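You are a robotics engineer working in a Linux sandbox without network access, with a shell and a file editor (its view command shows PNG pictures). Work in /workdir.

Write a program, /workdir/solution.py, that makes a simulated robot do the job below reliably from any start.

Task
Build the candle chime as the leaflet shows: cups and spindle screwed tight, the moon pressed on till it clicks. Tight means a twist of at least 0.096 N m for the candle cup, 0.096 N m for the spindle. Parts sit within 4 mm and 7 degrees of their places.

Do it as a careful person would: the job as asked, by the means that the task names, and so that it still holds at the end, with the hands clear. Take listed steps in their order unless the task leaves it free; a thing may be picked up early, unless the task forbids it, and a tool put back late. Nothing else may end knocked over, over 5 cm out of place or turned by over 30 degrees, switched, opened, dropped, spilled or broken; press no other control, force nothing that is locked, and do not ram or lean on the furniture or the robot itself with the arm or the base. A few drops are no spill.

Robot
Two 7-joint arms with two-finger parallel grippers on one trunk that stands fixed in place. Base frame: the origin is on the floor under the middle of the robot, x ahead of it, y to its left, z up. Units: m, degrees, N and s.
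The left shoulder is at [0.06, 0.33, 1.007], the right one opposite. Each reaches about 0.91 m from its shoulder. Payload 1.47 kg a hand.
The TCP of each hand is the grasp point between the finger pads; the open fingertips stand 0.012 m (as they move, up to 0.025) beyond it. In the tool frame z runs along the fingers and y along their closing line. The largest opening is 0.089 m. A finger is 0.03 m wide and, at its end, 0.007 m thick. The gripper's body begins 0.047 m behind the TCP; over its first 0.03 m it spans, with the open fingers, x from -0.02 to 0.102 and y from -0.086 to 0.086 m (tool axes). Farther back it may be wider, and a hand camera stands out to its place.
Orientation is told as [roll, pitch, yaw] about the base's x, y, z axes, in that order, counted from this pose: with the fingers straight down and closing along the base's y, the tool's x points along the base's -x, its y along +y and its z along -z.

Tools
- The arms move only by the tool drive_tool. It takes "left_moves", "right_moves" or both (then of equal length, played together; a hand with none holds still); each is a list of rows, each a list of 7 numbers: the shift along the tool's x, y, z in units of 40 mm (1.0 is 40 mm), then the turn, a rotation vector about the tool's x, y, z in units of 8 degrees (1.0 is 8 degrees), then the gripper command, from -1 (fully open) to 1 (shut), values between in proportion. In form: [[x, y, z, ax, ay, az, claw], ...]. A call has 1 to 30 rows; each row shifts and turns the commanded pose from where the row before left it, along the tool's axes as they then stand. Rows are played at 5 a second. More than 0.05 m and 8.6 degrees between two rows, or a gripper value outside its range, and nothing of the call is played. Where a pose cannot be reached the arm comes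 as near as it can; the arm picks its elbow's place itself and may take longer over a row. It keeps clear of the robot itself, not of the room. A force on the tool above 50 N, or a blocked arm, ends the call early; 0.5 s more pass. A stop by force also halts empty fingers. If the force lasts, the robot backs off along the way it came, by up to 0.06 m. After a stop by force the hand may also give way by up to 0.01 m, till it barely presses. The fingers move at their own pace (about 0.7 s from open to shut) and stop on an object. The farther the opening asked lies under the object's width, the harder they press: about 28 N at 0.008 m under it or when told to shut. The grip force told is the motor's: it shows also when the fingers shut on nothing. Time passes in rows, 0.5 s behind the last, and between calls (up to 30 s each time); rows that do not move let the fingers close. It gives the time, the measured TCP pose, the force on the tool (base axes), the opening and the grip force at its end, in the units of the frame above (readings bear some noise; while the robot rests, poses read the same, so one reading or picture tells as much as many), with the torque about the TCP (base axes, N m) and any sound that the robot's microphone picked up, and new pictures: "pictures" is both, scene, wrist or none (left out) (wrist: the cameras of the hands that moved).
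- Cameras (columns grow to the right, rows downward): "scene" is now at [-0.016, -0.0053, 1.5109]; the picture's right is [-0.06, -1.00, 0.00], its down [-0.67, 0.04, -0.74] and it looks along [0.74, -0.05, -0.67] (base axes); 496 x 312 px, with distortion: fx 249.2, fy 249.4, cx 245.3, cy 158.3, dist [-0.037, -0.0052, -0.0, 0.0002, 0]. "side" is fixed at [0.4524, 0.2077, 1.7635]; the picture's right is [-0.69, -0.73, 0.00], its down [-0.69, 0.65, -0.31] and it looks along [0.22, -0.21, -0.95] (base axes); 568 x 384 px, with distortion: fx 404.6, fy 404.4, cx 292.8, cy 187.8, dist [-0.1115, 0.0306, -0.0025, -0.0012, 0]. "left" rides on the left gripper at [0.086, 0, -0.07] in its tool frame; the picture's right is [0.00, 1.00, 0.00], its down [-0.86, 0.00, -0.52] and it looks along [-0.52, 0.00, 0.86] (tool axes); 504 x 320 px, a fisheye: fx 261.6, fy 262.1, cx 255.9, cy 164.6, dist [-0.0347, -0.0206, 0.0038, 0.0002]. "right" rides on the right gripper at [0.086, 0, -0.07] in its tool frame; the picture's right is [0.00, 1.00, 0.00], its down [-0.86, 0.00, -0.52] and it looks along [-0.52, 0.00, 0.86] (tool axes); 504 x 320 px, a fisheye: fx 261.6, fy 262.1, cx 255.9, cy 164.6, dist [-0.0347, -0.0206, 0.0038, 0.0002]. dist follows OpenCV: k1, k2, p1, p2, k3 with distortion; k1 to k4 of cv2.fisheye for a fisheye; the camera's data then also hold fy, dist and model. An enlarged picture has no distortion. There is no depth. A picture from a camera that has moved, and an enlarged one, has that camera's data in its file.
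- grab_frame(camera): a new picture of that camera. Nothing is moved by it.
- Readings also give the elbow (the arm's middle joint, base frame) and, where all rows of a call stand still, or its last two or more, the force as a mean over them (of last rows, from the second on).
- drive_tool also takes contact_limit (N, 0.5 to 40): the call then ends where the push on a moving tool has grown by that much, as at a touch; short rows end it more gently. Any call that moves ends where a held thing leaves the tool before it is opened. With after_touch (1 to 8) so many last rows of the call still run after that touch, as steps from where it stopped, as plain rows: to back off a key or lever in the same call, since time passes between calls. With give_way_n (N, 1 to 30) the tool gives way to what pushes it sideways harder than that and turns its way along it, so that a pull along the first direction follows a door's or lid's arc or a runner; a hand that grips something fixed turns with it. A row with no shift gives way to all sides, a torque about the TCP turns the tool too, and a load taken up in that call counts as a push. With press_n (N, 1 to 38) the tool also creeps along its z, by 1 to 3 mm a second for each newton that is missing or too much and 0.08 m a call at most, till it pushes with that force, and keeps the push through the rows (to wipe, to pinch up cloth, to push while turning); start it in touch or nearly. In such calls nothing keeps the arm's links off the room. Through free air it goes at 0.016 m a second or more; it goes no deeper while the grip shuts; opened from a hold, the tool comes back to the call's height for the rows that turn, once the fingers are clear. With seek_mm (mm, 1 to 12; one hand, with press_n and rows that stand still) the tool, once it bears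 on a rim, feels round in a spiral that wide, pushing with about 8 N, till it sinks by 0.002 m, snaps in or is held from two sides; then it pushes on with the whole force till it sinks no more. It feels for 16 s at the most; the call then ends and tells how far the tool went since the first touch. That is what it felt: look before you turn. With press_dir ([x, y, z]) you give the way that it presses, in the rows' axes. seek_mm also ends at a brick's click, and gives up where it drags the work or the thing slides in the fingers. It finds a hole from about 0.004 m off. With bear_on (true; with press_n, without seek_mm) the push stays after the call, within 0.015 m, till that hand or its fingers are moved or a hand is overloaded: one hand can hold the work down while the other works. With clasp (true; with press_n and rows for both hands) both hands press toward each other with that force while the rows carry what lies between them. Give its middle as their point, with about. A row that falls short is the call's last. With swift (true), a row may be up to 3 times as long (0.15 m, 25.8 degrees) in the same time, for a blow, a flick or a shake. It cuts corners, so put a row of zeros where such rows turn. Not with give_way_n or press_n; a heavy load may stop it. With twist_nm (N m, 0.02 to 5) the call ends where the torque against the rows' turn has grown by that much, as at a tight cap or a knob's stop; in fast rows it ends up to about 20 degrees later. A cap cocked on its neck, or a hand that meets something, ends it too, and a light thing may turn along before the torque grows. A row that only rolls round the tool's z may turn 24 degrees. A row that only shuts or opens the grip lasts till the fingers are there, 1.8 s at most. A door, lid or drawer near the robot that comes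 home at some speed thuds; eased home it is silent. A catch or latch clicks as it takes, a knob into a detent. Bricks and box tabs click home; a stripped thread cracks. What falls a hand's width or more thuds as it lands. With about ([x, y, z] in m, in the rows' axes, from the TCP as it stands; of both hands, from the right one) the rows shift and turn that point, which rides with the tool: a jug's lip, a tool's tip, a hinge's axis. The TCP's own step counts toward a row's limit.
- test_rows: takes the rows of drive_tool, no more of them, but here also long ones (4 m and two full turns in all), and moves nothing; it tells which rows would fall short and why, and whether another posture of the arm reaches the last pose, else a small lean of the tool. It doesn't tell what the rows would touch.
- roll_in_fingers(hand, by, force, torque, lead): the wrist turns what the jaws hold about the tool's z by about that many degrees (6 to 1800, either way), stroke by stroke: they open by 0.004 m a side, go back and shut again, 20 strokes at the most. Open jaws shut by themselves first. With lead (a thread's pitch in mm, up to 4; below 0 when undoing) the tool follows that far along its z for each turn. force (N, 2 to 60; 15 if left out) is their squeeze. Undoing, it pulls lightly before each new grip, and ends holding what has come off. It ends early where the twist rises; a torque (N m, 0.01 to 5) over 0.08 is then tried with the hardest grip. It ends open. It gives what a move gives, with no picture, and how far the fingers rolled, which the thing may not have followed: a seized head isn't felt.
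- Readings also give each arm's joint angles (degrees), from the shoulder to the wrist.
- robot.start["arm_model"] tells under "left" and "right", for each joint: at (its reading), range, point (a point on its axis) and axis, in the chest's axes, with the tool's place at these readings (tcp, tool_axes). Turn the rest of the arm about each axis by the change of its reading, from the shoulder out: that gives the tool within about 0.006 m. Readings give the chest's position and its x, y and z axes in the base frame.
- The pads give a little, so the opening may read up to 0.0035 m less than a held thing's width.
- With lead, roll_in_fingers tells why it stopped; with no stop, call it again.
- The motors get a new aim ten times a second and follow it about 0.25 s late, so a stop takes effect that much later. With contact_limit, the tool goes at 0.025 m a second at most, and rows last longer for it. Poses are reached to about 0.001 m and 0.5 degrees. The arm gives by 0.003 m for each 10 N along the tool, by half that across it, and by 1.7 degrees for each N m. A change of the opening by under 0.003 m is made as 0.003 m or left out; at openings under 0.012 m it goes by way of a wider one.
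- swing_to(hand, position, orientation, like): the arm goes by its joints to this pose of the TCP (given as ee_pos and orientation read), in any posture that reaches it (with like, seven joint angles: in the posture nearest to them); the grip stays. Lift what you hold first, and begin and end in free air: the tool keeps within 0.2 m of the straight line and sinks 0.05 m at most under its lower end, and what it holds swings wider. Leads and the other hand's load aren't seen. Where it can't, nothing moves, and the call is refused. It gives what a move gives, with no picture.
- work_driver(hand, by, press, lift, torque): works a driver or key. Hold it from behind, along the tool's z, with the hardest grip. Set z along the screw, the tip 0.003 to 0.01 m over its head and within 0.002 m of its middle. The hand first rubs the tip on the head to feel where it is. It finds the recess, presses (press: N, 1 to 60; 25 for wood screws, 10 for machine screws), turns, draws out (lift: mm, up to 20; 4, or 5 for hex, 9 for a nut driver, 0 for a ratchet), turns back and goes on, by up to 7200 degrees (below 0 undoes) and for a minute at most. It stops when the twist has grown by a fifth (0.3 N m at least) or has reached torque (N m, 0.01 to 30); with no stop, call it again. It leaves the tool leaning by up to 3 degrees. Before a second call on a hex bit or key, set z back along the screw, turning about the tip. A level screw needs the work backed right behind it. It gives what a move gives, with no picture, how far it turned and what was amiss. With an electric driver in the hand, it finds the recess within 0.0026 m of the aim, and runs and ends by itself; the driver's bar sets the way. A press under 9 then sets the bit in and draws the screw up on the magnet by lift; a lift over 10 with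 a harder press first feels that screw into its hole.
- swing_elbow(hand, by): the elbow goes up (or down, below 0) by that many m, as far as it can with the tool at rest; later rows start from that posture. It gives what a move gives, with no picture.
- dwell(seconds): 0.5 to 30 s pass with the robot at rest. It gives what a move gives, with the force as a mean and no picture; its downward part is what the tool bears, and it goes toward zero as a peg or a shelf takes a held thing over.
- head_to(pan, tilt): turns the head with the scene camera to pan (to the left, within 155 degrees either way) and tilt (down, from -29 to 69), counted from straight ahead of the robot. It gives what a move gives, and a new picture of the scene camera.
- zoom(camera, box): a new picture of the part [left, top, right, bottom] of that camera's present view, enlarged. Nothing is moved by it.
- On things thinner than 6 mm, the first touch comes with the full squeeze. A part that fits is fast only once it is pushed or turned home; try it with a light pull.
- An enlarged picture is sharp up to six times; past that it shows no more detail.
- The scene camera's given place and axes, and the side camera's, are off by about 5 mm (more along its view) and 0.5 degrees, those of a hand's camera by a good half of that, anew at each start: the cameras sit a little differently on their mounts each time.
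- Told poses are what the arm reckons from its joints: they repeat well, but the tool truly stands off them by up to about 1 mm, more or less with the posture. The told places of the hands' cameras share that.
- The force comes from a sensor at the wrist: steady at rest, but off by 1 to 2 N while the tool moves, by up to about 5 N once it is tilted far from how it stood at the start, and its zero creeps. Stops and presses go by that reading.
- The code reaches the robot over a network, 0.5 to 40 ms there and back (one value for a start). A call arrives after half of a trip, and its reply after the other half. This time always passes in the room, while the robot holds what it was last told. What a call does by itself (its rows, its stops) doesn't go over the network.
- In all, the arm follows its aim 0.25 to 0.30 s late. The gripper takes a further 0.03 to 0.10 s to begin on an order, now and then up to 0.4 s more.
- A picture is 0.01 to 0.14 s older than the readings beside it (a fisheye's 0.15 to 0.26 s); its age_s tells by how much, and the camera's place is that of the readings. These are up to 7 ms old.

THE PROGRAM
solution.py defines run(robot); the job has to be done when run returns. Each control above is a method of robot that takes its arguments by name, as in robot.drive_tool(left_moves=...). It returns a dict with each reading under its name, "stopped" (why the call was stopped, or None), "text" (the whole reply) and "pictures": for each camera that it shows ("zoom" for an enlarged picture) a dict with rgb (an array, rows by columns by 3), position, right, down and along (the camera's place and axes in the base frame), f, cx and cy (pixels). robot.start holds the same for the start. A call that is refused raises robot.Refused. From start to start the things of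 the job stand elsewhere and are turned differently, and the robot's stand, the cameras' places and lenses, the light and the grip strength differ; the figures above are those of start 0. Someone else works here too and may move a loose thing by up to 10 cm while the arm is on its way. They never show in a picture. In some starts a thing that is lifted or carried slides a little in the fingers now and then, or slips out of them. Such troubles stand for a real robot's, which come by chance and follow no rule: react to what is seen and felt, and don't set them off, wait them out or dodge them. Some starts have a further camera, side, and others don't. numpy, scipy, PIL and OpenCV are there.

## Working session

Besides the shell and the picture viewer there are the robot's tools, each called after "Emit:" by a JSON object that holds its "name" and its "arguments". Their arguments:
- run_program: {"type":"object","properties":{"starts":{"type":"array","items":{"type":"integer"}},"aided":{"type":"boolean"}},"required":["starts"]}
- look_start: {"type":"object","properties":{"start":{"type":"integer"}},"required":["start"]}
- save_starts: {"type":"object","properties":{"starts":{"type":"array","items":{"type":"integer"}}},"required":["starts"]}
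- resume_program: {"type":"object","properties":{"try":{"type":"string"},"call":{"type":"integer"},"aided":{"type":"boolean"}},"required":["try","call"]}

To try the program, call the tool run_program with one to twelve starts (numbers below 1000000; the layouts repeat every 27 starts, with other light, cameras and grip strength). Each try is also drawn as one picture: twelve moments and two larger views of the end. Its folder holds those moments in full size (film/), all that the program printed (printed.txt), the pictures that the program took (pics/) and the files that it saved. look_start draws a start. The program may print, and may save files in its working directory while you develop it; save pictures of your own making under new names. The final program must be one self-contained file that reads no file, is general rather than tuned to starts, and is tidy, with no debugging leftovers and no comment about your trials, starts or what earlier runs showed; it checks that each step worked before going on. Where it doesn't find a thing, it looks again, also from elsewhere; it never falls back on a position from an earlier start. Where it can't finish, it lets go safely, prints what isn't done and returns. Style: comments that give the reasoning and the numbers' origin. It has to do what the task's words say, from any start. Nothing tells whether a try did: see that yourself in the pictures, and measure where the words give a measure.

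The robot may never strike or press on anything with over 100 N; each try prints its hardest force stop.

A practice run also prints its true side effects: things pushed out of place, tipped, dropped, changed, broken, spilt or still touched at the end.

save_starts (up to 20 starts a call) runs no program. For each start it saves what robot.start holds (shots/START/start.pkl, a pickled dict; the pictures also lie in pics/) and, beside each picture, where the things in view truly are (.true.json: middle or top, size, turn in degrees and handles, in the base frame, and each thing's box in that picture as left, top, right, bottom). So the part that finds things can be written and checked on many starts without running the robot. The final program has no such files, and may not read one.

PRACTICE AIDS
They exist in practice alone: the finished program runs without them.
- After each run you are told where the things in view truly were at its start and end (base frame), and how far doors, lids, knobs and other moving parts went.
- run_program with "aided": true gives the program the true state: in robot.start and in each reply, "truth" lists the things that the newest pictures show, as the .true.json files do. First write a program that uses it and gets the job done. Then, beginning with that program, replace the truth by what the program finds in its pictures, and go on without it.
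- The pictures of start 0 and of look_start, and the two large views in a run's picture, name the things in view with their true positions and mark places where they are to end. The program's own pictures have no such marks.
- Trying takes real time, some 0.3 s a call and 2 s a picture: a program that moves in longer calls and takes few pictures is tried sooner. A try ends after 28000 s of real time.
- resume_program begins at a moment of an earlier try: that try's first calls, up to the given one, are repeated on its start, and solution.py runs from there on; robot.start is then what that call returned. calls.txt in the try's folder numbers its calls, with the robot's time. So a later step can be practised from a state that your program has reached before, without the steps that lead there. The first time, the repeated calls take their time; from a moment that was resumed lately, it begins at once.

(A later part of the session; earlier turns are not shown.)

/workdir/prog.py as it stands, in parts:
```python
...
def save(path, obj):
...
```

Emit:
{"name": "run_program", "arguments": {"starts": [135,136,137,138,139,140,141,142,143,144]}}

```text
start 135: the program ran to its end; ended at 2368 s after 1135 calls; force stops 0; side effects: none; picture: runs/041_start135/film.png
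truly, at the start (base frame, m): chime candle middle [0.587, 0.29, 0.798], turned -90.0 degrees; chime candle middle [0.637, 0.29, 0.798], turned -90.0 degrees; chime candle middle [0.687, 0.29, 0.798], turned -90.0 degrees; chime candle middle [0.737, 0.29, 0.798], turned -90.0 degrees; chime column middle [0.667, 0.22, 0.819], turned -90.0 degrees; bell bar middle [0.837, -0.04, 0.776], turned -90.0 degrees; dome bell middle [0.742, 0.109, 0.757], turned -17.0 degrees; dome bell middle [0.513, -0.139, 0.748], turned 46.0 degrees; star carrier middle [0.782, -0.255, 0.769], turned -90.0 degrees; star striker middle [0.582, -0.375, 0.8], turned -105.0 degrees; star striker middle [0.702, -0.375, 0.8], turned -65.0 degrees; vane wheel middle [0.792, 0.2, 0.771], turned -90.0 degrees; candle cup middle [0.6, 0.361, 0.755], turned 58.0 degrees; candle cup middle [0.526, 0.143, 0.755], turned -19.0 degrees; candle cup middle [0.748, -0.374, 0.764], turned 23.0 degrees; candle cup middle [0.624, -0.188, 0.764], turned 165.0 degrees
truly, at the end (base frame, m): chime candle middle [0.735, 0.003, 0.818], turned 135.0 degrees; chime candle middle [0.734, -0.083, 0.818], turned -21.0 degrees; chime candle middle [0.649, 0.003, 0.818], turned -99.0 degrees; chime candle middle [0.648, -0.083, 0.818], turned -68.0 degrees; chime column middle [0.691, -0.04, 0.825], turned -1.0 degrees; bell bar middle [0.691, -0.04, 0.894], turned -92.0 degrees; dome bell middle [0.693, 0.012, 0.893], turned -15.0 degrees; dome bell middle [0.69, -0.091, 0.893], turned -36.0 degrees; star carrier middle [0.7, -0.022, 0.963], turned -26.0 degrees; star striker middle [0.735, -0.104, 0.947], turned -147.0 degrees; star striker middle [0.763, -0.136, 0.754], turned 7.0 degrees; star striker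 middle [0.702, -0.375, 0.8], turned -65.0 degrees; vane wheel middle [0.792, 0.2, 0.771], turned -90.0 degrees; candle cup middle [0.648, -0.082, 0.773], turned 109.0 degrees; candle cup middle [0.649, 0.004, 0.773], turned -111.0 degrees; candle cup middle [0.734, -0.083, 0.773], turned 40.0 degrees
trouble: the spindle has left the fingers
trouble: the striker has left the fingers
trouble: the striker is no longer where it was seen
trouble: the striker is no longer where it was seen
CUT OFF by the practice clock

start 136: the program ran to its end; ended at 2434 s after 1131 calls; force stops 0; side effects: none; picture: runs/041_start136/film.png
truly, at the start (base frame, m): chime candle middle [0.587, 0.29, 0.798], turned -90.0 degrees; chime candle middle [0.637, 0.29, 0.798], turned -90.0 degrees; chime candle middle [0.687, 0.29, 0.798], turned -90.0 degrees; chime candle middle [0.737, 0.29, 0.798], turned -90.0 degrees; chime column middle [0.667, 0.22, 0.819], turned -90.0 degrees; bell bar middle [0.837, -0.04, 0.776], turned -90.0 degrees; dome bell middle [0.576, 0.14, 0.757], turned 57.0 degrees; dome bell middle [0.524, -0.114, 0.754], turned 9.0 degrees; star carrier middle [0.782, -0.255, 0.769], turned -90.0 degrees; star striker middle [0.582, -0.375, 0.8], turned -105.0 degrees; star striker middle [0.642, -0.375, 0.8], turned -85.0 degrees; star striker middle [0.702, -0.375, 0.8], turned -65.0 degrees; vane wheel middle [0.792, 0.2, 0.771], turned -90.0 degrees; candle cup middle [0.823, 0.29, 0.764], turned 131.0 degrees; candle cup middle [0.637, -0.182, 0.764], turned 176.0 degrees; candle cup middle [0.563, -0.165, 0.764], turned -111.0 degrees
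truly, at the end (base frame, m): chime candle middle [0.735, 0.003, 0.818], turned 89.0 degrees; chime candle middle [0.734, -0.083, 0.818], turned -76.0 degrees; chime candle middle [0.649, 0.003, 0.818], turned -95.0 degrees; chime candle middle [0.648, -0.082, 0.818], turned -50.0 degrees; chime column middle [0.691, -0.04, 0.825], turned -90.0 degrees; bell bar middle [0.691, -0.04, 0.894], turned -90.0 degrees; dome bell middle [0.692, 0.012, 0.893], turned -80.0 degrees; dome bell middle [0.692, -0.092, 0.893], turned -11.0 degrees; star carrier middle [0.681, -0.023, 0.962], turned 29.0 degrees; star striker middle [0.768, -0.042, 0.95], turned -91.0 degrees; star striker middle [0.654, 0.028, 0.95], turned 88.0 degrees; star striker middle [0.65, -0.106, 0.95], turned 89.0 degrees; vane wheel middle [0.691, -0.04, 0.981], turned -90.0 degrees; candle cup middle [0.648, -0.083, 0.773], turned 86.0 degrees; candle cup middle [0.734, 0.003, 0.773], turned 122.0 degrees; candle cup middle [0.734, -0.083, 0.773], turned -51.0 degrees
trouble: the bell has left the fingers
trouble: the striker has left the fingers
CUT OFF by the practice clock

start 137: the program ran to its end; ended at 2397 s after 1191 calls; force stops 0; side effects: none; picture: runs/041_start137/film.png
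truly, at the start (base frame, m): chime candle middle [0.587, 0.34, 0.798], turned -90.0 degrees; chime candle middle [0.637, 0.34, 0.798], turned -90.0 degrees; chime candle middle [0.687, 0.34, 0.798], turned -90.0 degrees; chime candle middle [0.737, 0.34, 0.798], turned -90.0 degrees; chime column middle [0.667, 0.27, 0.819], turned -90.0 degrees; bell bar middle [0.837, 0.01, 0.776], turned -90.0 degrees; dome bell middle [0.509, 0.262, 0.748], turned -47.0 degrees; dome bell middle [0.527, -0.104, 0.754], turned 29.0 degrees; star carrier middle [0.782, -0.205, 0.769], turned -90.0 degrees; star striker middle [0.582, -0.325, 0.8], turned -105.0 degrees; star striker middle [0.642, -0.325, 0.8], turned -85.0 degrees; star striker middle [0.702, -0.325, 0.8], turned -65.0 degrees; vane wheel middle [0.792, 0.25, 0.771], turned -90.0 degrees; candle cup middle [0.536, 0.399, 0.755], turned -144.0 degrees; candle cup middle [0.695, 0.149, 0.764], turned 13.0 degrees; candle cup middle [0.577, -0.213, 0.764], turned 77.0 degrees
truly, at the end (base frame, m): chime candle middle [0.734, 0.052, 0.818], turned 117.0 degrees; chime candle middle [0.648, 0.053, 0.818], turned -42.0 degrees; chime candle middle [0.734, -0.033, 0.818], turned -143.0 degrees; chime candle middle [0.648, -0.033, 0.818], turned -104.0 degrees; chime column middle [0.691, 0.009, 0.825], turned 0.0 degrees; bell bar middle [0.691, 0.009, 0.894], turned -92.0 degrees; dome bell middle [0.693, 0.061, 0.893], turned -158.0 degrees; dome bell middle [0.69, -0.043, 0.893], turned -78.0 degrees; star carrier middle [0.711, 0.009, 0.962], turned -90.0 degrees; star striker middle [0.77, 0.009, 0.95], turned -91.0 degrees; star striker middle [0.654, 0.076, 0.95], turned 89.0 degrees; star striker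 middle [0.652, -0.058, 0.95], turned 91.0 degrees; vane wheel middle [0.692, 0.009, 0.981], turned -44.0 degrees; candle cup middle [0.648, -0.033, 0.773], turned -44.0 degrees; candle cup middle [0.734, 0.053, 0.773], turned -45.0 degrees; candle cup middle [0.648, 0.053, 0.773], turned -13.0 degrees
CUT OFF by the practice clock

start 138: the program ran to its end; ended at 2451 s after 1194 calls; force stops 0; side effects: none; picture: runs/041_start138/film.png
truly, at the start (base frame, m): chime candle middle [0.587, 0.29, 0.798], turned -90.0 degrees; chime candle middle [0.637, 0.29, 0.798], turned -90.0 degrees; chime candle middle [0.687, 0.29, 0.798], turned -90.0 degrees; chime candle middle [0.737, 0.29, 0.798], turned -90.0 degrees; chime column middle [0.667, 0.22, 0.819], turned -90.0 degrees; bell bar middle [0.837, -0.04, 0.776], turned -90.0 degrees; dome bell middle [0.529, -0.159, 0.755], turned -119.0 degrees; dome bell middle [0.616, -0.206, 0.757], turned 116.0 degrees; star carrier middle [0.782, -0.255, 0.769], turned -90.0 degrees; star striker middle [0.582, -0.375, 0.8], turned -105.0 degrees; star striker middle [0.642, -0.375, 0.8], turned -85.0 degrees; star striker middle [0.702, -0.375, 0.8], turned -65.0 degrees; vane wheel middle [0.792, 0.2, 0.771], turned -90.0 degrees; candle cup middle [0.55, 0.321, 0.764], turned 88.0 degrees; candle cup middle [0.729, 0.115, 0.764], turned 1.0 degrees; candle cup middle [0.515, -0.051, 0.755], turned 57.0 degrees
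truly, at the end (base frame, m): chime candle middle [0.734, 0.002, 0.818], turned 104.0 degrees; chime candle middle [0.733, -0.084, 0.818], turned -30.0 degrees; chime candle middle [0.648, 0.004, 0.818], turned -90.0 degrees; chime candle middle [0.647, -0.082, 0.818], turned -57.0 degrees; chime column middle [0.691, -0.04, 0.825], turned 0.0 degrees; bell bar middle [0.691, -0.04, 0.894], turned -91.0 degrees; dome bell middle [0.692, 0.012, 0.893], turned 162.0 degrees; dome bell middle [0.69, -0.092, 0.893], turned -109.0 degrees; star carrier middle [0.681, -0.023, 0.962], turned 29.0 degrees; star striker middle [0.768, -0.042, 0.95], turned -94.0 degrees; star striker middle [0.653, 0.028, 0.95], turned 87.0 degrees; star striker middle [0.65, -0.107, 0.95], turned 91.0 degrees; vane wheel middle [0.69, -0.04, 0.981], turned -90.0 degrees; candle cup middle [0.647, -0.083, 0.773], turned 151.0 degrees; candle cup middle [0.734, 0.003, 0.773], turned -50.0 degrees; candle cup middle [0.733, -0.083, 0.773], turned -161.0 degrees
trouble: the cup does not go into its seat
the chime is built

start 139: the program ran to its end; ended at 2373 s after 1103 calls; force stops 0; side effects: none; picture: runs/041_start139/film.png
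truly, at the start (base frame, m): chime candle middle [0.587, 0.29, 0.798], turned -90.0 degrees; chime candle middle [0.637, 0.29, 0.798], turned -90.0 degrees; chime candle middle [0.687, 0.29, 0.798], turned -90.0 degrees; chime candle middle [0.737, 0.29, 0.798], turned -90.0 degrees; chime column middle [0.667, 0.22, 0.819], turned -90.0 degrees; bell bar middle [0.837, -0.04, 0.776], turned -90.0 degrees; dome bell middle [0.663, 0.148, 0.757], turned -35.0 degrees; dome bell middle [0.507, 0.042, 0.748], turned -58.0 degrees; star carrier middle [0.782, -0.255, 0.769], turned -90.0 degrees; star striker middle [0.582, -0.375, 0.8], turned -105.0 degrees; star striker middle [0.642, -0.375, 0.8], turned -85.0 degrees; star striker middle [0.702, -0.375, 0.8], turned -65.0 degrees; vane wheel middle [0.792, 0.2, 0.771], turned -90.0 degrees; candle cup middle [0.544, 0.401, 0.755], turned -112.0 degrees; candle cup middle [0.516, 0.132, 0.755], turned 96.0 degrees; candle cup middle [0.66, -0.222, 0.764], turned -100.0 degrees
truly, at the end (base frame, m): chime candle middle [0.735, 0.002, 0.818], turned 91.0 degrees; chime candle middle [0.734, -0.084, 0.818], turned -72.0 degrees; chime candle middle [0.649, 0.003, 0.818], turned -78.0 degrees; chime candle middle [0.648, -0.083, 0.818], turned -140.0 degrees; chime column middle [0.692, -0.041, 0.825], turned 180.0 degrees; bell bar middle [0.692, -0.04, 0.894], turned -90.0 degrees; dome bell middle [0.693, 0.012, 0.893], turned -30.0 degrees; dome bell middle [0.692, -0.093, 0.893], turned 72.0 degrees; star carrier middle [0.682, -0.023, 0.962], turned 29.0 degrees; star striker middle [0.769, -0.042, 0.95], turned -92.0 degrees; star striker middle [0.653, 0.028, 0.95], turned 89.0 degrees; star striker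 middle [0.651, -0.107, 0.95], turned 90.0 degrees; vane wheel middle [0.692, -0.04, 0.981], turned -46.0 degrees; candle cup middle [0.648, -0.083, 0.773], turned -59.0 degrees; candle cup middle [0.649, 0.003, 0.773], turned 11.0 degrees; candle cup middle [0.735, 0.002, 0.773], turned 9.0 degrees
trouble: the candle has slipped too far in the fingers
the chime is built

start 140: the program ran to its end; ended at 2340 s after 1060 calls; force stops 0; side effects: none; picture: runs/041_start140/film.png
truly, at the start (base frame, m): chime candle middle [0.587, 0.29, 0.798], turned -90.0 degrees; chime candle middle [0.637, 0.29, 0.798], turned -90.0 degrees; chime candle middle [0.687, 0.29, 0.798], turned -90.0 degrees; chime candle middle [0.737, 0.29, 0.798], turned -90.0 degrees; chime column middle [0.667, 0.22, 0.819], turned -90.0 degrees; bell bar middle [0.837, -0.04, 0.776], turned -90.0 degrees; dome bell middle [0.593, 0.091, 0.757], turned -132.0 degrees; dome bell middle [0.528, 0.104, 0.755], turned -102.0 degrees; star carrier middle [0.782, -0.255, 0.769], turned -90.0 degrees; star striker middle [0.582, -0.375, 0.8], turned -105.0 degrees; star striker middle [0.642, -0.375, 0.8], turned -85.0 degrees; star striker middle [0.702, -0.375, 0.8], turned -65.0 degrees; vane wheel middle [0.792, 0.2, 0.771], turned -90.0 degrees; candle cup middle [0.648, 0.337, 0.764], turned -98.0 degrees; candle cup middle [0.673, 0.165, 0.764], turned -165.0 degrees; candle cup middle [0.671, -0.199, 0.764], turned 45.0 degrees
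truly, at the end (base frame, m): chime candle middle [0.734, 0.002, 0.818], turned 113.0 degrees; chime candle middle [0.734, -0.084, 0.818], turned -26.0 degrees; chime candle middle [0.648, 0.002, 0.818], turned -124.0 degrees; chime candle middle [0.648, -0.084, 0.818], turned -47.0 degrees; chime column middle [0.691, -0.041, 0.825], turned 180.0 degrees; bell bar middle [0.691, -0.041, 0.894], turned -91.0 degrees; dome bell middle [0.69, -0.092, 0.893], turned -145.0 degrees; dome bell middle [0.692, 0.011, 0.893], turned -21.0 degrees; star carrier middle [0.681, -0.024, 0.962], turned 28.0 degrees; star striker middle [0.768, -0.043, 0.95], turned -93.0 degrees; star striker middle [0.653, 0.028, 0.95], turned 88.0 degrees; star striker middle [0.65, -0.107, 0.95], turned 87.0 degrees; vane wheel middle [0.692, -0.04, 0.981], turned -45.0 degrees; candle cup middle [0.648, -0.084, 0.773], turned -29.0 degrees; candle cup middle [0.734, 0.002, 0.773], turned 57.0 degrees; candle cup middle [0.734, -0.084, 0.773], turned -18.0 degrees
trouble: the vane wheel has left the fingers
CUT OFF by the practice clock

start 141: the program ran to its end; ended at 2250 s after 1024 calls; force stops 0; side effects: none; picture: runs/041_start141/film.png
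truly, at the start (base frame, m): chime candle middle [0.587, 0.29, 0.798], turned -90.0 degrees; chime candle middle [0.637, 0.29, 0.798], turned -90.0 degrees; chime candle middle [0.687, 0.29, 0.798], turned -90.0 degrees; chime candle middle [0.737, 0.29, 0.798], turned -90.0 degrees; chime column middle [0.667, 0.22, 0.819], turned -90.0 degrees; bell bar middle [0.837, -0.04, 0.776], turned -90.0 degrees; dome bell middle [0.702, 0.097, 0.757], turned 28.0 degrees; dome bell middle [0.51, -0.348, 0.748], turned 38.0 degrees; star carrier middle [0.782, -0.255, 0.769], turned -90.0 degrees; star striker middle [0.582, -0.375, 0.8], turned -105.0 degrees; star striker middle [0.642, -0.375, 0.8], turned -85.0 degrees; vane wheel middle [0.792, 0.2, 0.771], turned -90.0 degrees; candle cup middle [0.73, 0.337, 0.764], turned 80.0 degrees; candle cup middle [0.609, 0.097, 0.764], turned 176.0 degrees; candle cup middle [0.54, -0.208, 0.764], turned 6.0 degrees; candle cup middle [0.559, -0.272, 0.764], turned 107.0 degrees
truly, at the end (base frame, m): chime candle middle [0.734, 0.003, 0.818], turned 115.0 degrees; chime candle middle [0.734, -0.084, 0.818], turned -29.0 degrees; chime candle middle [0.648, 0.002, 0.818], turned -59.0 degrees; chime candle middle [0.648, -0.084, 0.818], turned -141.0 degrees; chime column middle [0.691, -0.04, 0.825], turned -179.0 degrees; bell bar middle [0.691, -0.04, 0.894], turned -90.0 degrees; dome bell middle [0.691, -0.093, 0.893], turned 114.0 degrees; dome bell middle [0.692, 0.011, 0.893], turned -8.0 degrees; star carrier middle [0.682, -0.024, 0.962], turned 30.0 degrees; star striker middle [0.77, -0.041, 0.95], turned -91.0 degrees; star striker middle [0.653, 0.027, 0.95], turned 89.0 degrees; star striker middle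 [0.652, -0.108, 0.95], turned 89.0 degrees; vane wheel middle [0.691, -0.041, 0.981], turned -89.0 degrees; candle cup middle [0.648, -0.084, 0.773], turned 160.0 degrees; candle cup middle [0.734, 0.003, 0.773], turned -171.0 degrees; candle cup middle [0.734, -0.083, 0.773], turned -81.0 degrees
the chime is built

start 142: the program ran to its end; ended at 2225 s after 1015 calls; force stops 0; side effects: none; picture: runs/041_start142/film.png
truly, at the start (base frame, m): chime candle middle [0.587, 0.34, 0.798], turned -90.0 degrees; chime candle middle [0.637, 0.34, 0.798], turned -90.0 degrees; chime candle middle [0.687, 0.34, 0.798], turned -90.0 degrees; chime candle middle [0.737, 0.34, 0.798], turned -90.0 degrees; chime column middle [0.667, 0.27, 0.819], turned -90.0 degrees; bell bar middle [0.837, 0.01, 0.776], turned -90.0 degrees; dome bell middle [0.678, 0.175, 0.757], turned -124.0 degrees; dome bell middle [0.523, -0.261, 0.753], turned 110.0 degrees; star carrier middle [0.782, -0.205, 0.769], turned -90.0 degrees; star striker middle [0.582, -0.325, 0.8], turned -105.0 degrees; star striker middle [0.642, -0.325, 0.8], turned -85.0 degrees; star striker middle [0.702, -0.325, 0.8], turned -65.0 degrees; vane wheel middle [0.792, 0.25, 0.771], turned -90.0 degrees; candle cup middle [0.602, 0.432, 0.755], turned 107.0 degrees; candle cup middle [0.509, 0.246, 0.755], turned 150.0 degrees; candle cup middle [0.553, -0.138, 0.764], turned -148.0 degrees
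truly, at the end (base frame, m): chime candle middle [0.736, 0.052, 0.818], turned -136.0 degrees; chime candle middle [0.736, -0.034, 0.818], turned -141.0 degrees; chime candle middle [0.65, 0.052, 0.818], turned -97.0 degrees; chime candle middle [0.65, -0.034, 0.818], turned -101.0 degrees; chime column middle [0.693, 0.009, 0.825], turned 178.0 degrees; bell bar middle [0.693, 0.01, 0.894], turned -93.0 degrees; dome bell middle [0.69, -0.042, 0.893], turned -62.0 degrees; dome bell middle [0.695, 0.061, 0.893], turned 39.0 degrees; star carrier middle [0.682, 0.026, 0.962], turned 30.0 degrees; star striker middle [0.771, 0.009, 0.95], turned -90.0 degrees; star striker middle [0.653, 0.076, 0.95], turned 89.0 degrees; star striker middle [0.654, -0.059, 0.95], turned 91.0 degrees; vane wheel middle [0.693, 0.009, 0.981], turned -135.0 degrees; candle cup middle [0.65, -0.034, 0.773], turned 11.0 degrees; candle cup middle [0.649, 0.052, 0.773], turned -154.0 degrees; candle cup middle [0.735, 0.053, 0.773], turned -55.0 degrees
the chime is built

start 143: the program ran to its end; ended at 2403 s after 1119 calls; force stops 0; side effects: chime moon is still touched; picture: runs/041_start143/film.png
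truly, at the start (base frame, m): chime candle middle [0.587, 0.19, 0.798], turned -90.0 degrees; chime candle middle [0.637, 0.19, 0.798], turned -90.0 degrees; chime candle middle [0.687, 0.19, 0.798], turned -90.0 degrees; chime candle middle [0.737, 0.19, 0.798], turned -90.0 degrees; chime column middle [0.667, 0.12, 0.819], turned -90.0 degrees; bell bar middle [0.837, -0.14, 0.776], turned -90.0 degrees; dome bell middle [0.717, -0.008, 0.757], turned -49.0 degrees; dome bell middle [0.527, -0.366, 0.754], turned -123.0 degrees; star carrier middle [0.782, -0.355, 0.769], turned -90.0 degrees; star striker middle [0.582, -0.475, 0.8], turned -105.0 degrees; star striker middle [0.642, -0.475, 0.8], turned -85.0 degrees; star striker middle [0.702, -0.475, 0.8], turned -65.0 degrees; vane wheel middle [0.792, 0.1, 0.771], turned -90.0 degrees; candle cup middle [0.728, 0.269, 0.755], turned 102.0 degrees; candle cup middle [0.685, 0.05, 0.764], turned 27.0 degrees; candle cup middle [0.681, -0.277, 0.764], turned 179.0 degrees
truly, at the end (base frame, m): chime candle middle [0.735, -0.099, 0.818], turned -122.0 degrees; chime candle middle [0.734, -0.185, 0.818], turned -82.0 degrees; chime candle middle [0.649, -0.099, 0.818], turned -138.0 degrees; chime candle middle [0.648, -0.185, 0.818], turned -130.0 degrees; chime column middle [0.692, -0.142, 0.825], turned 0.0 degrees; bell bar middle [0.692, -0.142, 0.894], turned -92.0 degrees; dome bell middle [0.69, -0.194, 0.893], turned 32.0 degrees; dome bell middle [0.694, -0.091, 0.893], turned 3.0 degrees; star carrier middle [0.682, -0.124, 0.962], turned 29.0 degrees; star striker middle [0.769, -0.143, 0.95], turned -90.0 degrees; star striker middle [0.654, -0.073, 0.95], turned 86.0 degrees; star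 striker middle [0.651, -0.208, 0.95], turned 90.0 degrees; vane wheel middle [0.692, -0.141, 0.981], turned -91.0 degrees; candle cup middle [0.648, -0.184, 0.773], turned 161.0 degrees; candle cup middle [0.735, -0.099, 0.773], turned -26.0 degrees; candle cup middle [0.734, -0.185, 0.773], turned 83.0 degrees
trouble: the cup is no longer where it was seen
trouble: the bell has left the fingers
trouble: the striker has left the fingers
CUT OFF by the practice clock

start 144: the program ran to its end; ended at 2269 s after 1667 calls; force stops 0; side effects: chime spindle is still touched; picture: runs/041_start144/film.png
truly, at the start (base frame, m): chime candle middle [0.587, 0.19, 0.798], turned -90.0 degrees; chime candle middle [0.637, 0.19, 0.798], turned -90.0 degrees; chime candle middle [0.687, 0.19, 0.798], turned -90.0 degrees; chime candle middle [0.737, 0.19, 0.798], turned -90.0 degrees; chime column middle [0.667, 0.12, 0.819], turned -90.0 degrees; bell bar middle [0.837, -0.14, 0.776], turned -90.0 degrees; dome bell middle [0.569, -0.003, 0.757], turned 122.0 degrees; dome bell middle [0.524, -0.267, 0.754], turned -43.0 degrees; star carrier middle [0.782, -0.355, 0.769], turned -90.0 degrees; star striker middle [0.582, -0.475, 0.8], turned -105.0 degrees; star striker middle [0.642, -0.475, 0.8], turned -85.0 degrees; star striker middle [0.702, -0.475, 0.8], turned -65.0 degrees; vane wheel middle [0.792, 0.1, 0.771], turned -90.0 degrees; candle cup middle [0.659, 0.293, 0.755], turned 24.0 degrees; candle cup middle [0.705, 0.052, 0.764], turned -134.0 degrees; candle cup middle [0.66, -0.345, 0.764], turned -96.0 degrees
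truly, at the end (base frame, m): chime candle middle [0.587, 0.19, 0.798], turned -90.0 degrees; chime candle middle [0.637, 0.19, 0.798], turned -90.0 degrees; chime candle middle [0.687, 0.19, 0.798], turned -90.0 degrees; chime candle middle [0.737, 0.19, 0.798], turned -90.0 degrees; chime column middle [0.693, -0.142, 0.825], turned 0.0 degrees; bell bar middle [0.692, -0.142, 0.894], turned -90.0 degrees; dome bell middle [0.569, -0.003, 0.757], turned 122.0 degrees; dome bell middle [0.524, -0.267, 0.754], turned -43.0 degrees; star carrier middle [0.782, -0.355, 0.769], turned -90.0 degrees; star striker middle [0.582, -0.475, 0.8], turned -105.0 degrees; star striker middle [0.642, -0.475, 0.8], turned -85.0 degrees; star striker middle [0.702, -0.475, 0.8], turned -65.0 degrees; vane wheel middle [0.792, 0.1, 0.771], turned -90.0 degrees; candle cup middle [0.649, -0.184, 0.773], turned -83.0 degrees; candle cup middle [0.736, -0.099, 0.773], turned -166.0 degrees; candle cup middle [0.65, -0.098, 0.773], turned -142.0 degrees
trouble: the left hand finds no free way
trouble: the left hand finds no free way
trouble: the left hand finds no free way
trouble: the left hand finds no free way
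trouble: the left hand finds no free way
trouble: the left hand finds no free way
trouble: the left hand finds no free way
trouble: the left hand finds no free way
trouble: the left hand finds no free way
trouble: the left hand finds no free way
trouble: the left hand finds no free way
trouble: the left hand finds no free way
trouble: the left hand finds no free way
trouble: the left hand finds no free way
trouble: the left hand finds no free way
trouble: the left hand finds no free way
not done: fit the spindle, screw the spindle, fit the candle, fit the candle, fit the candle, fit the candle, fit the bell, fit the bell, fit the star carrier, align the star carrier, fit the striker, fit the striker, fit the striker, arrange the star carrier, fit the vane wheel, align the vane wheel, fit the moon, align the moon, press the moon, arrange the star carrier, align the star carrier, align the vane wheel, straighten the moon, take the hands clear
```

```bash
cd /workdir; cp final_v13.py solution.py; python -c "import solution; print('imports', callable(solution.run))"; grep -ciE "note\(|practice|open\(" solution.py; head -c $(stat -c %s solution.py) runs/041_start138/solution.py | cmp - solution.py && echo same as tried; python - <<'E'
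from PIL import Image, ImageDraw
import glob
o = Image.new('RGB', (1800, 1500))
for r, s in enumerate((136, 137, 140, 143, 144)):
    fs = sorted(glob.glob(f'runs/041_start{s}/pics/*.png'), key=lambda p: int(p.split('/')[-1].split('_')[0]))
    fs = fs[-10::2] + sorted(glob.glob(f'runs/041_start{s}/film/*.png'))[-1:]
    for k, f in enumerate(fs):
        i = Image.open(f).convert('RGB'); i.thumbnail((300, 300)); o.paste(i, (300 * k, 300 * r))
    ImageDraw.Draw(o).text((3, 300 * r + 3), str(s), fill='red')
o.save('o.png')
E
```

```text
imports True
0
same as tried
```

View /workdir/o.png

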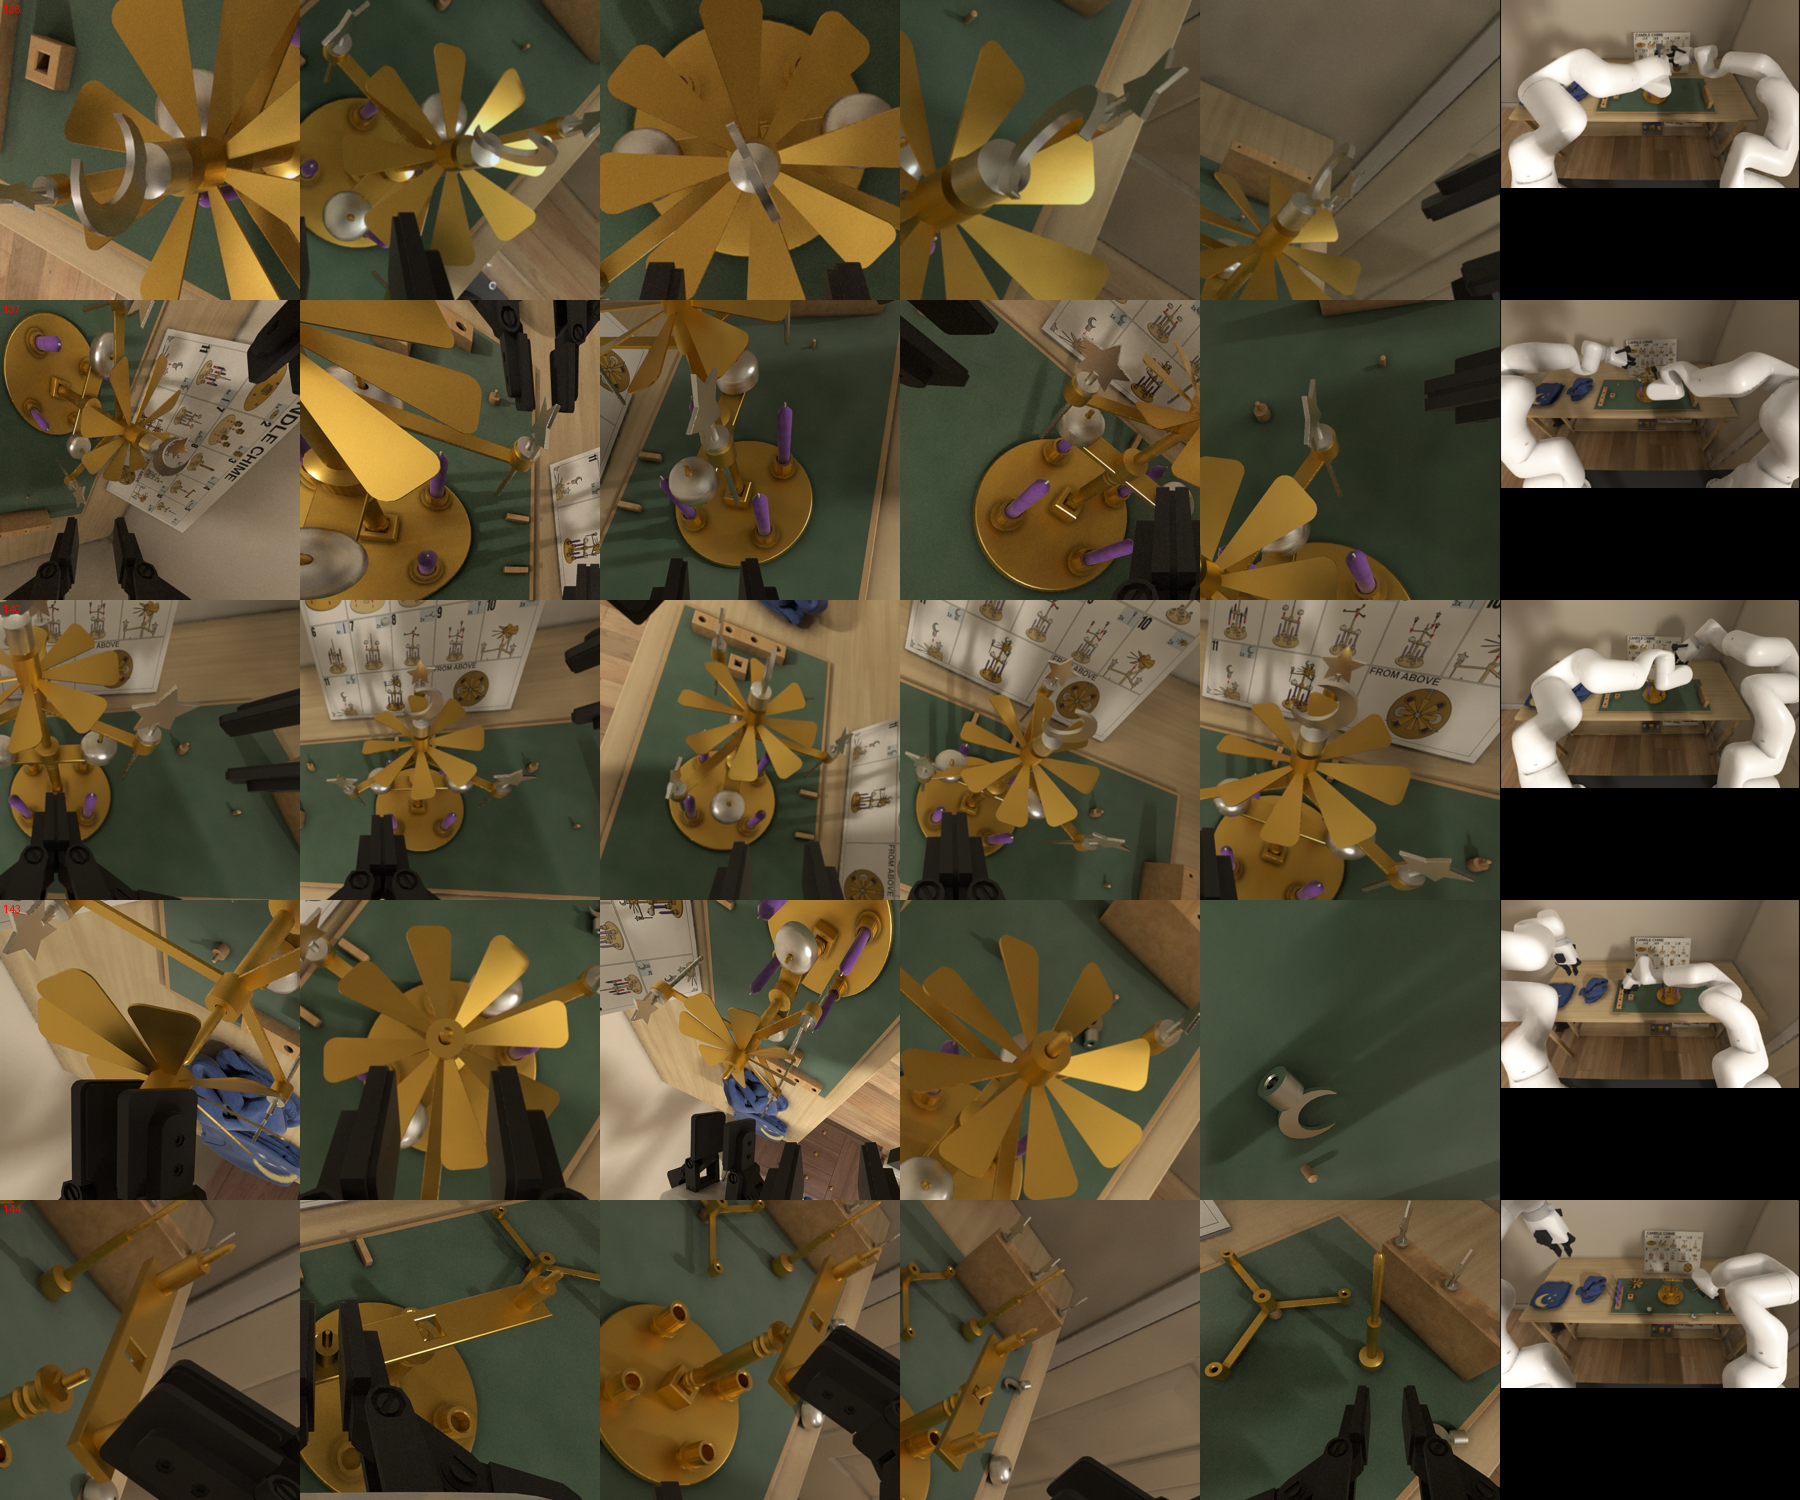

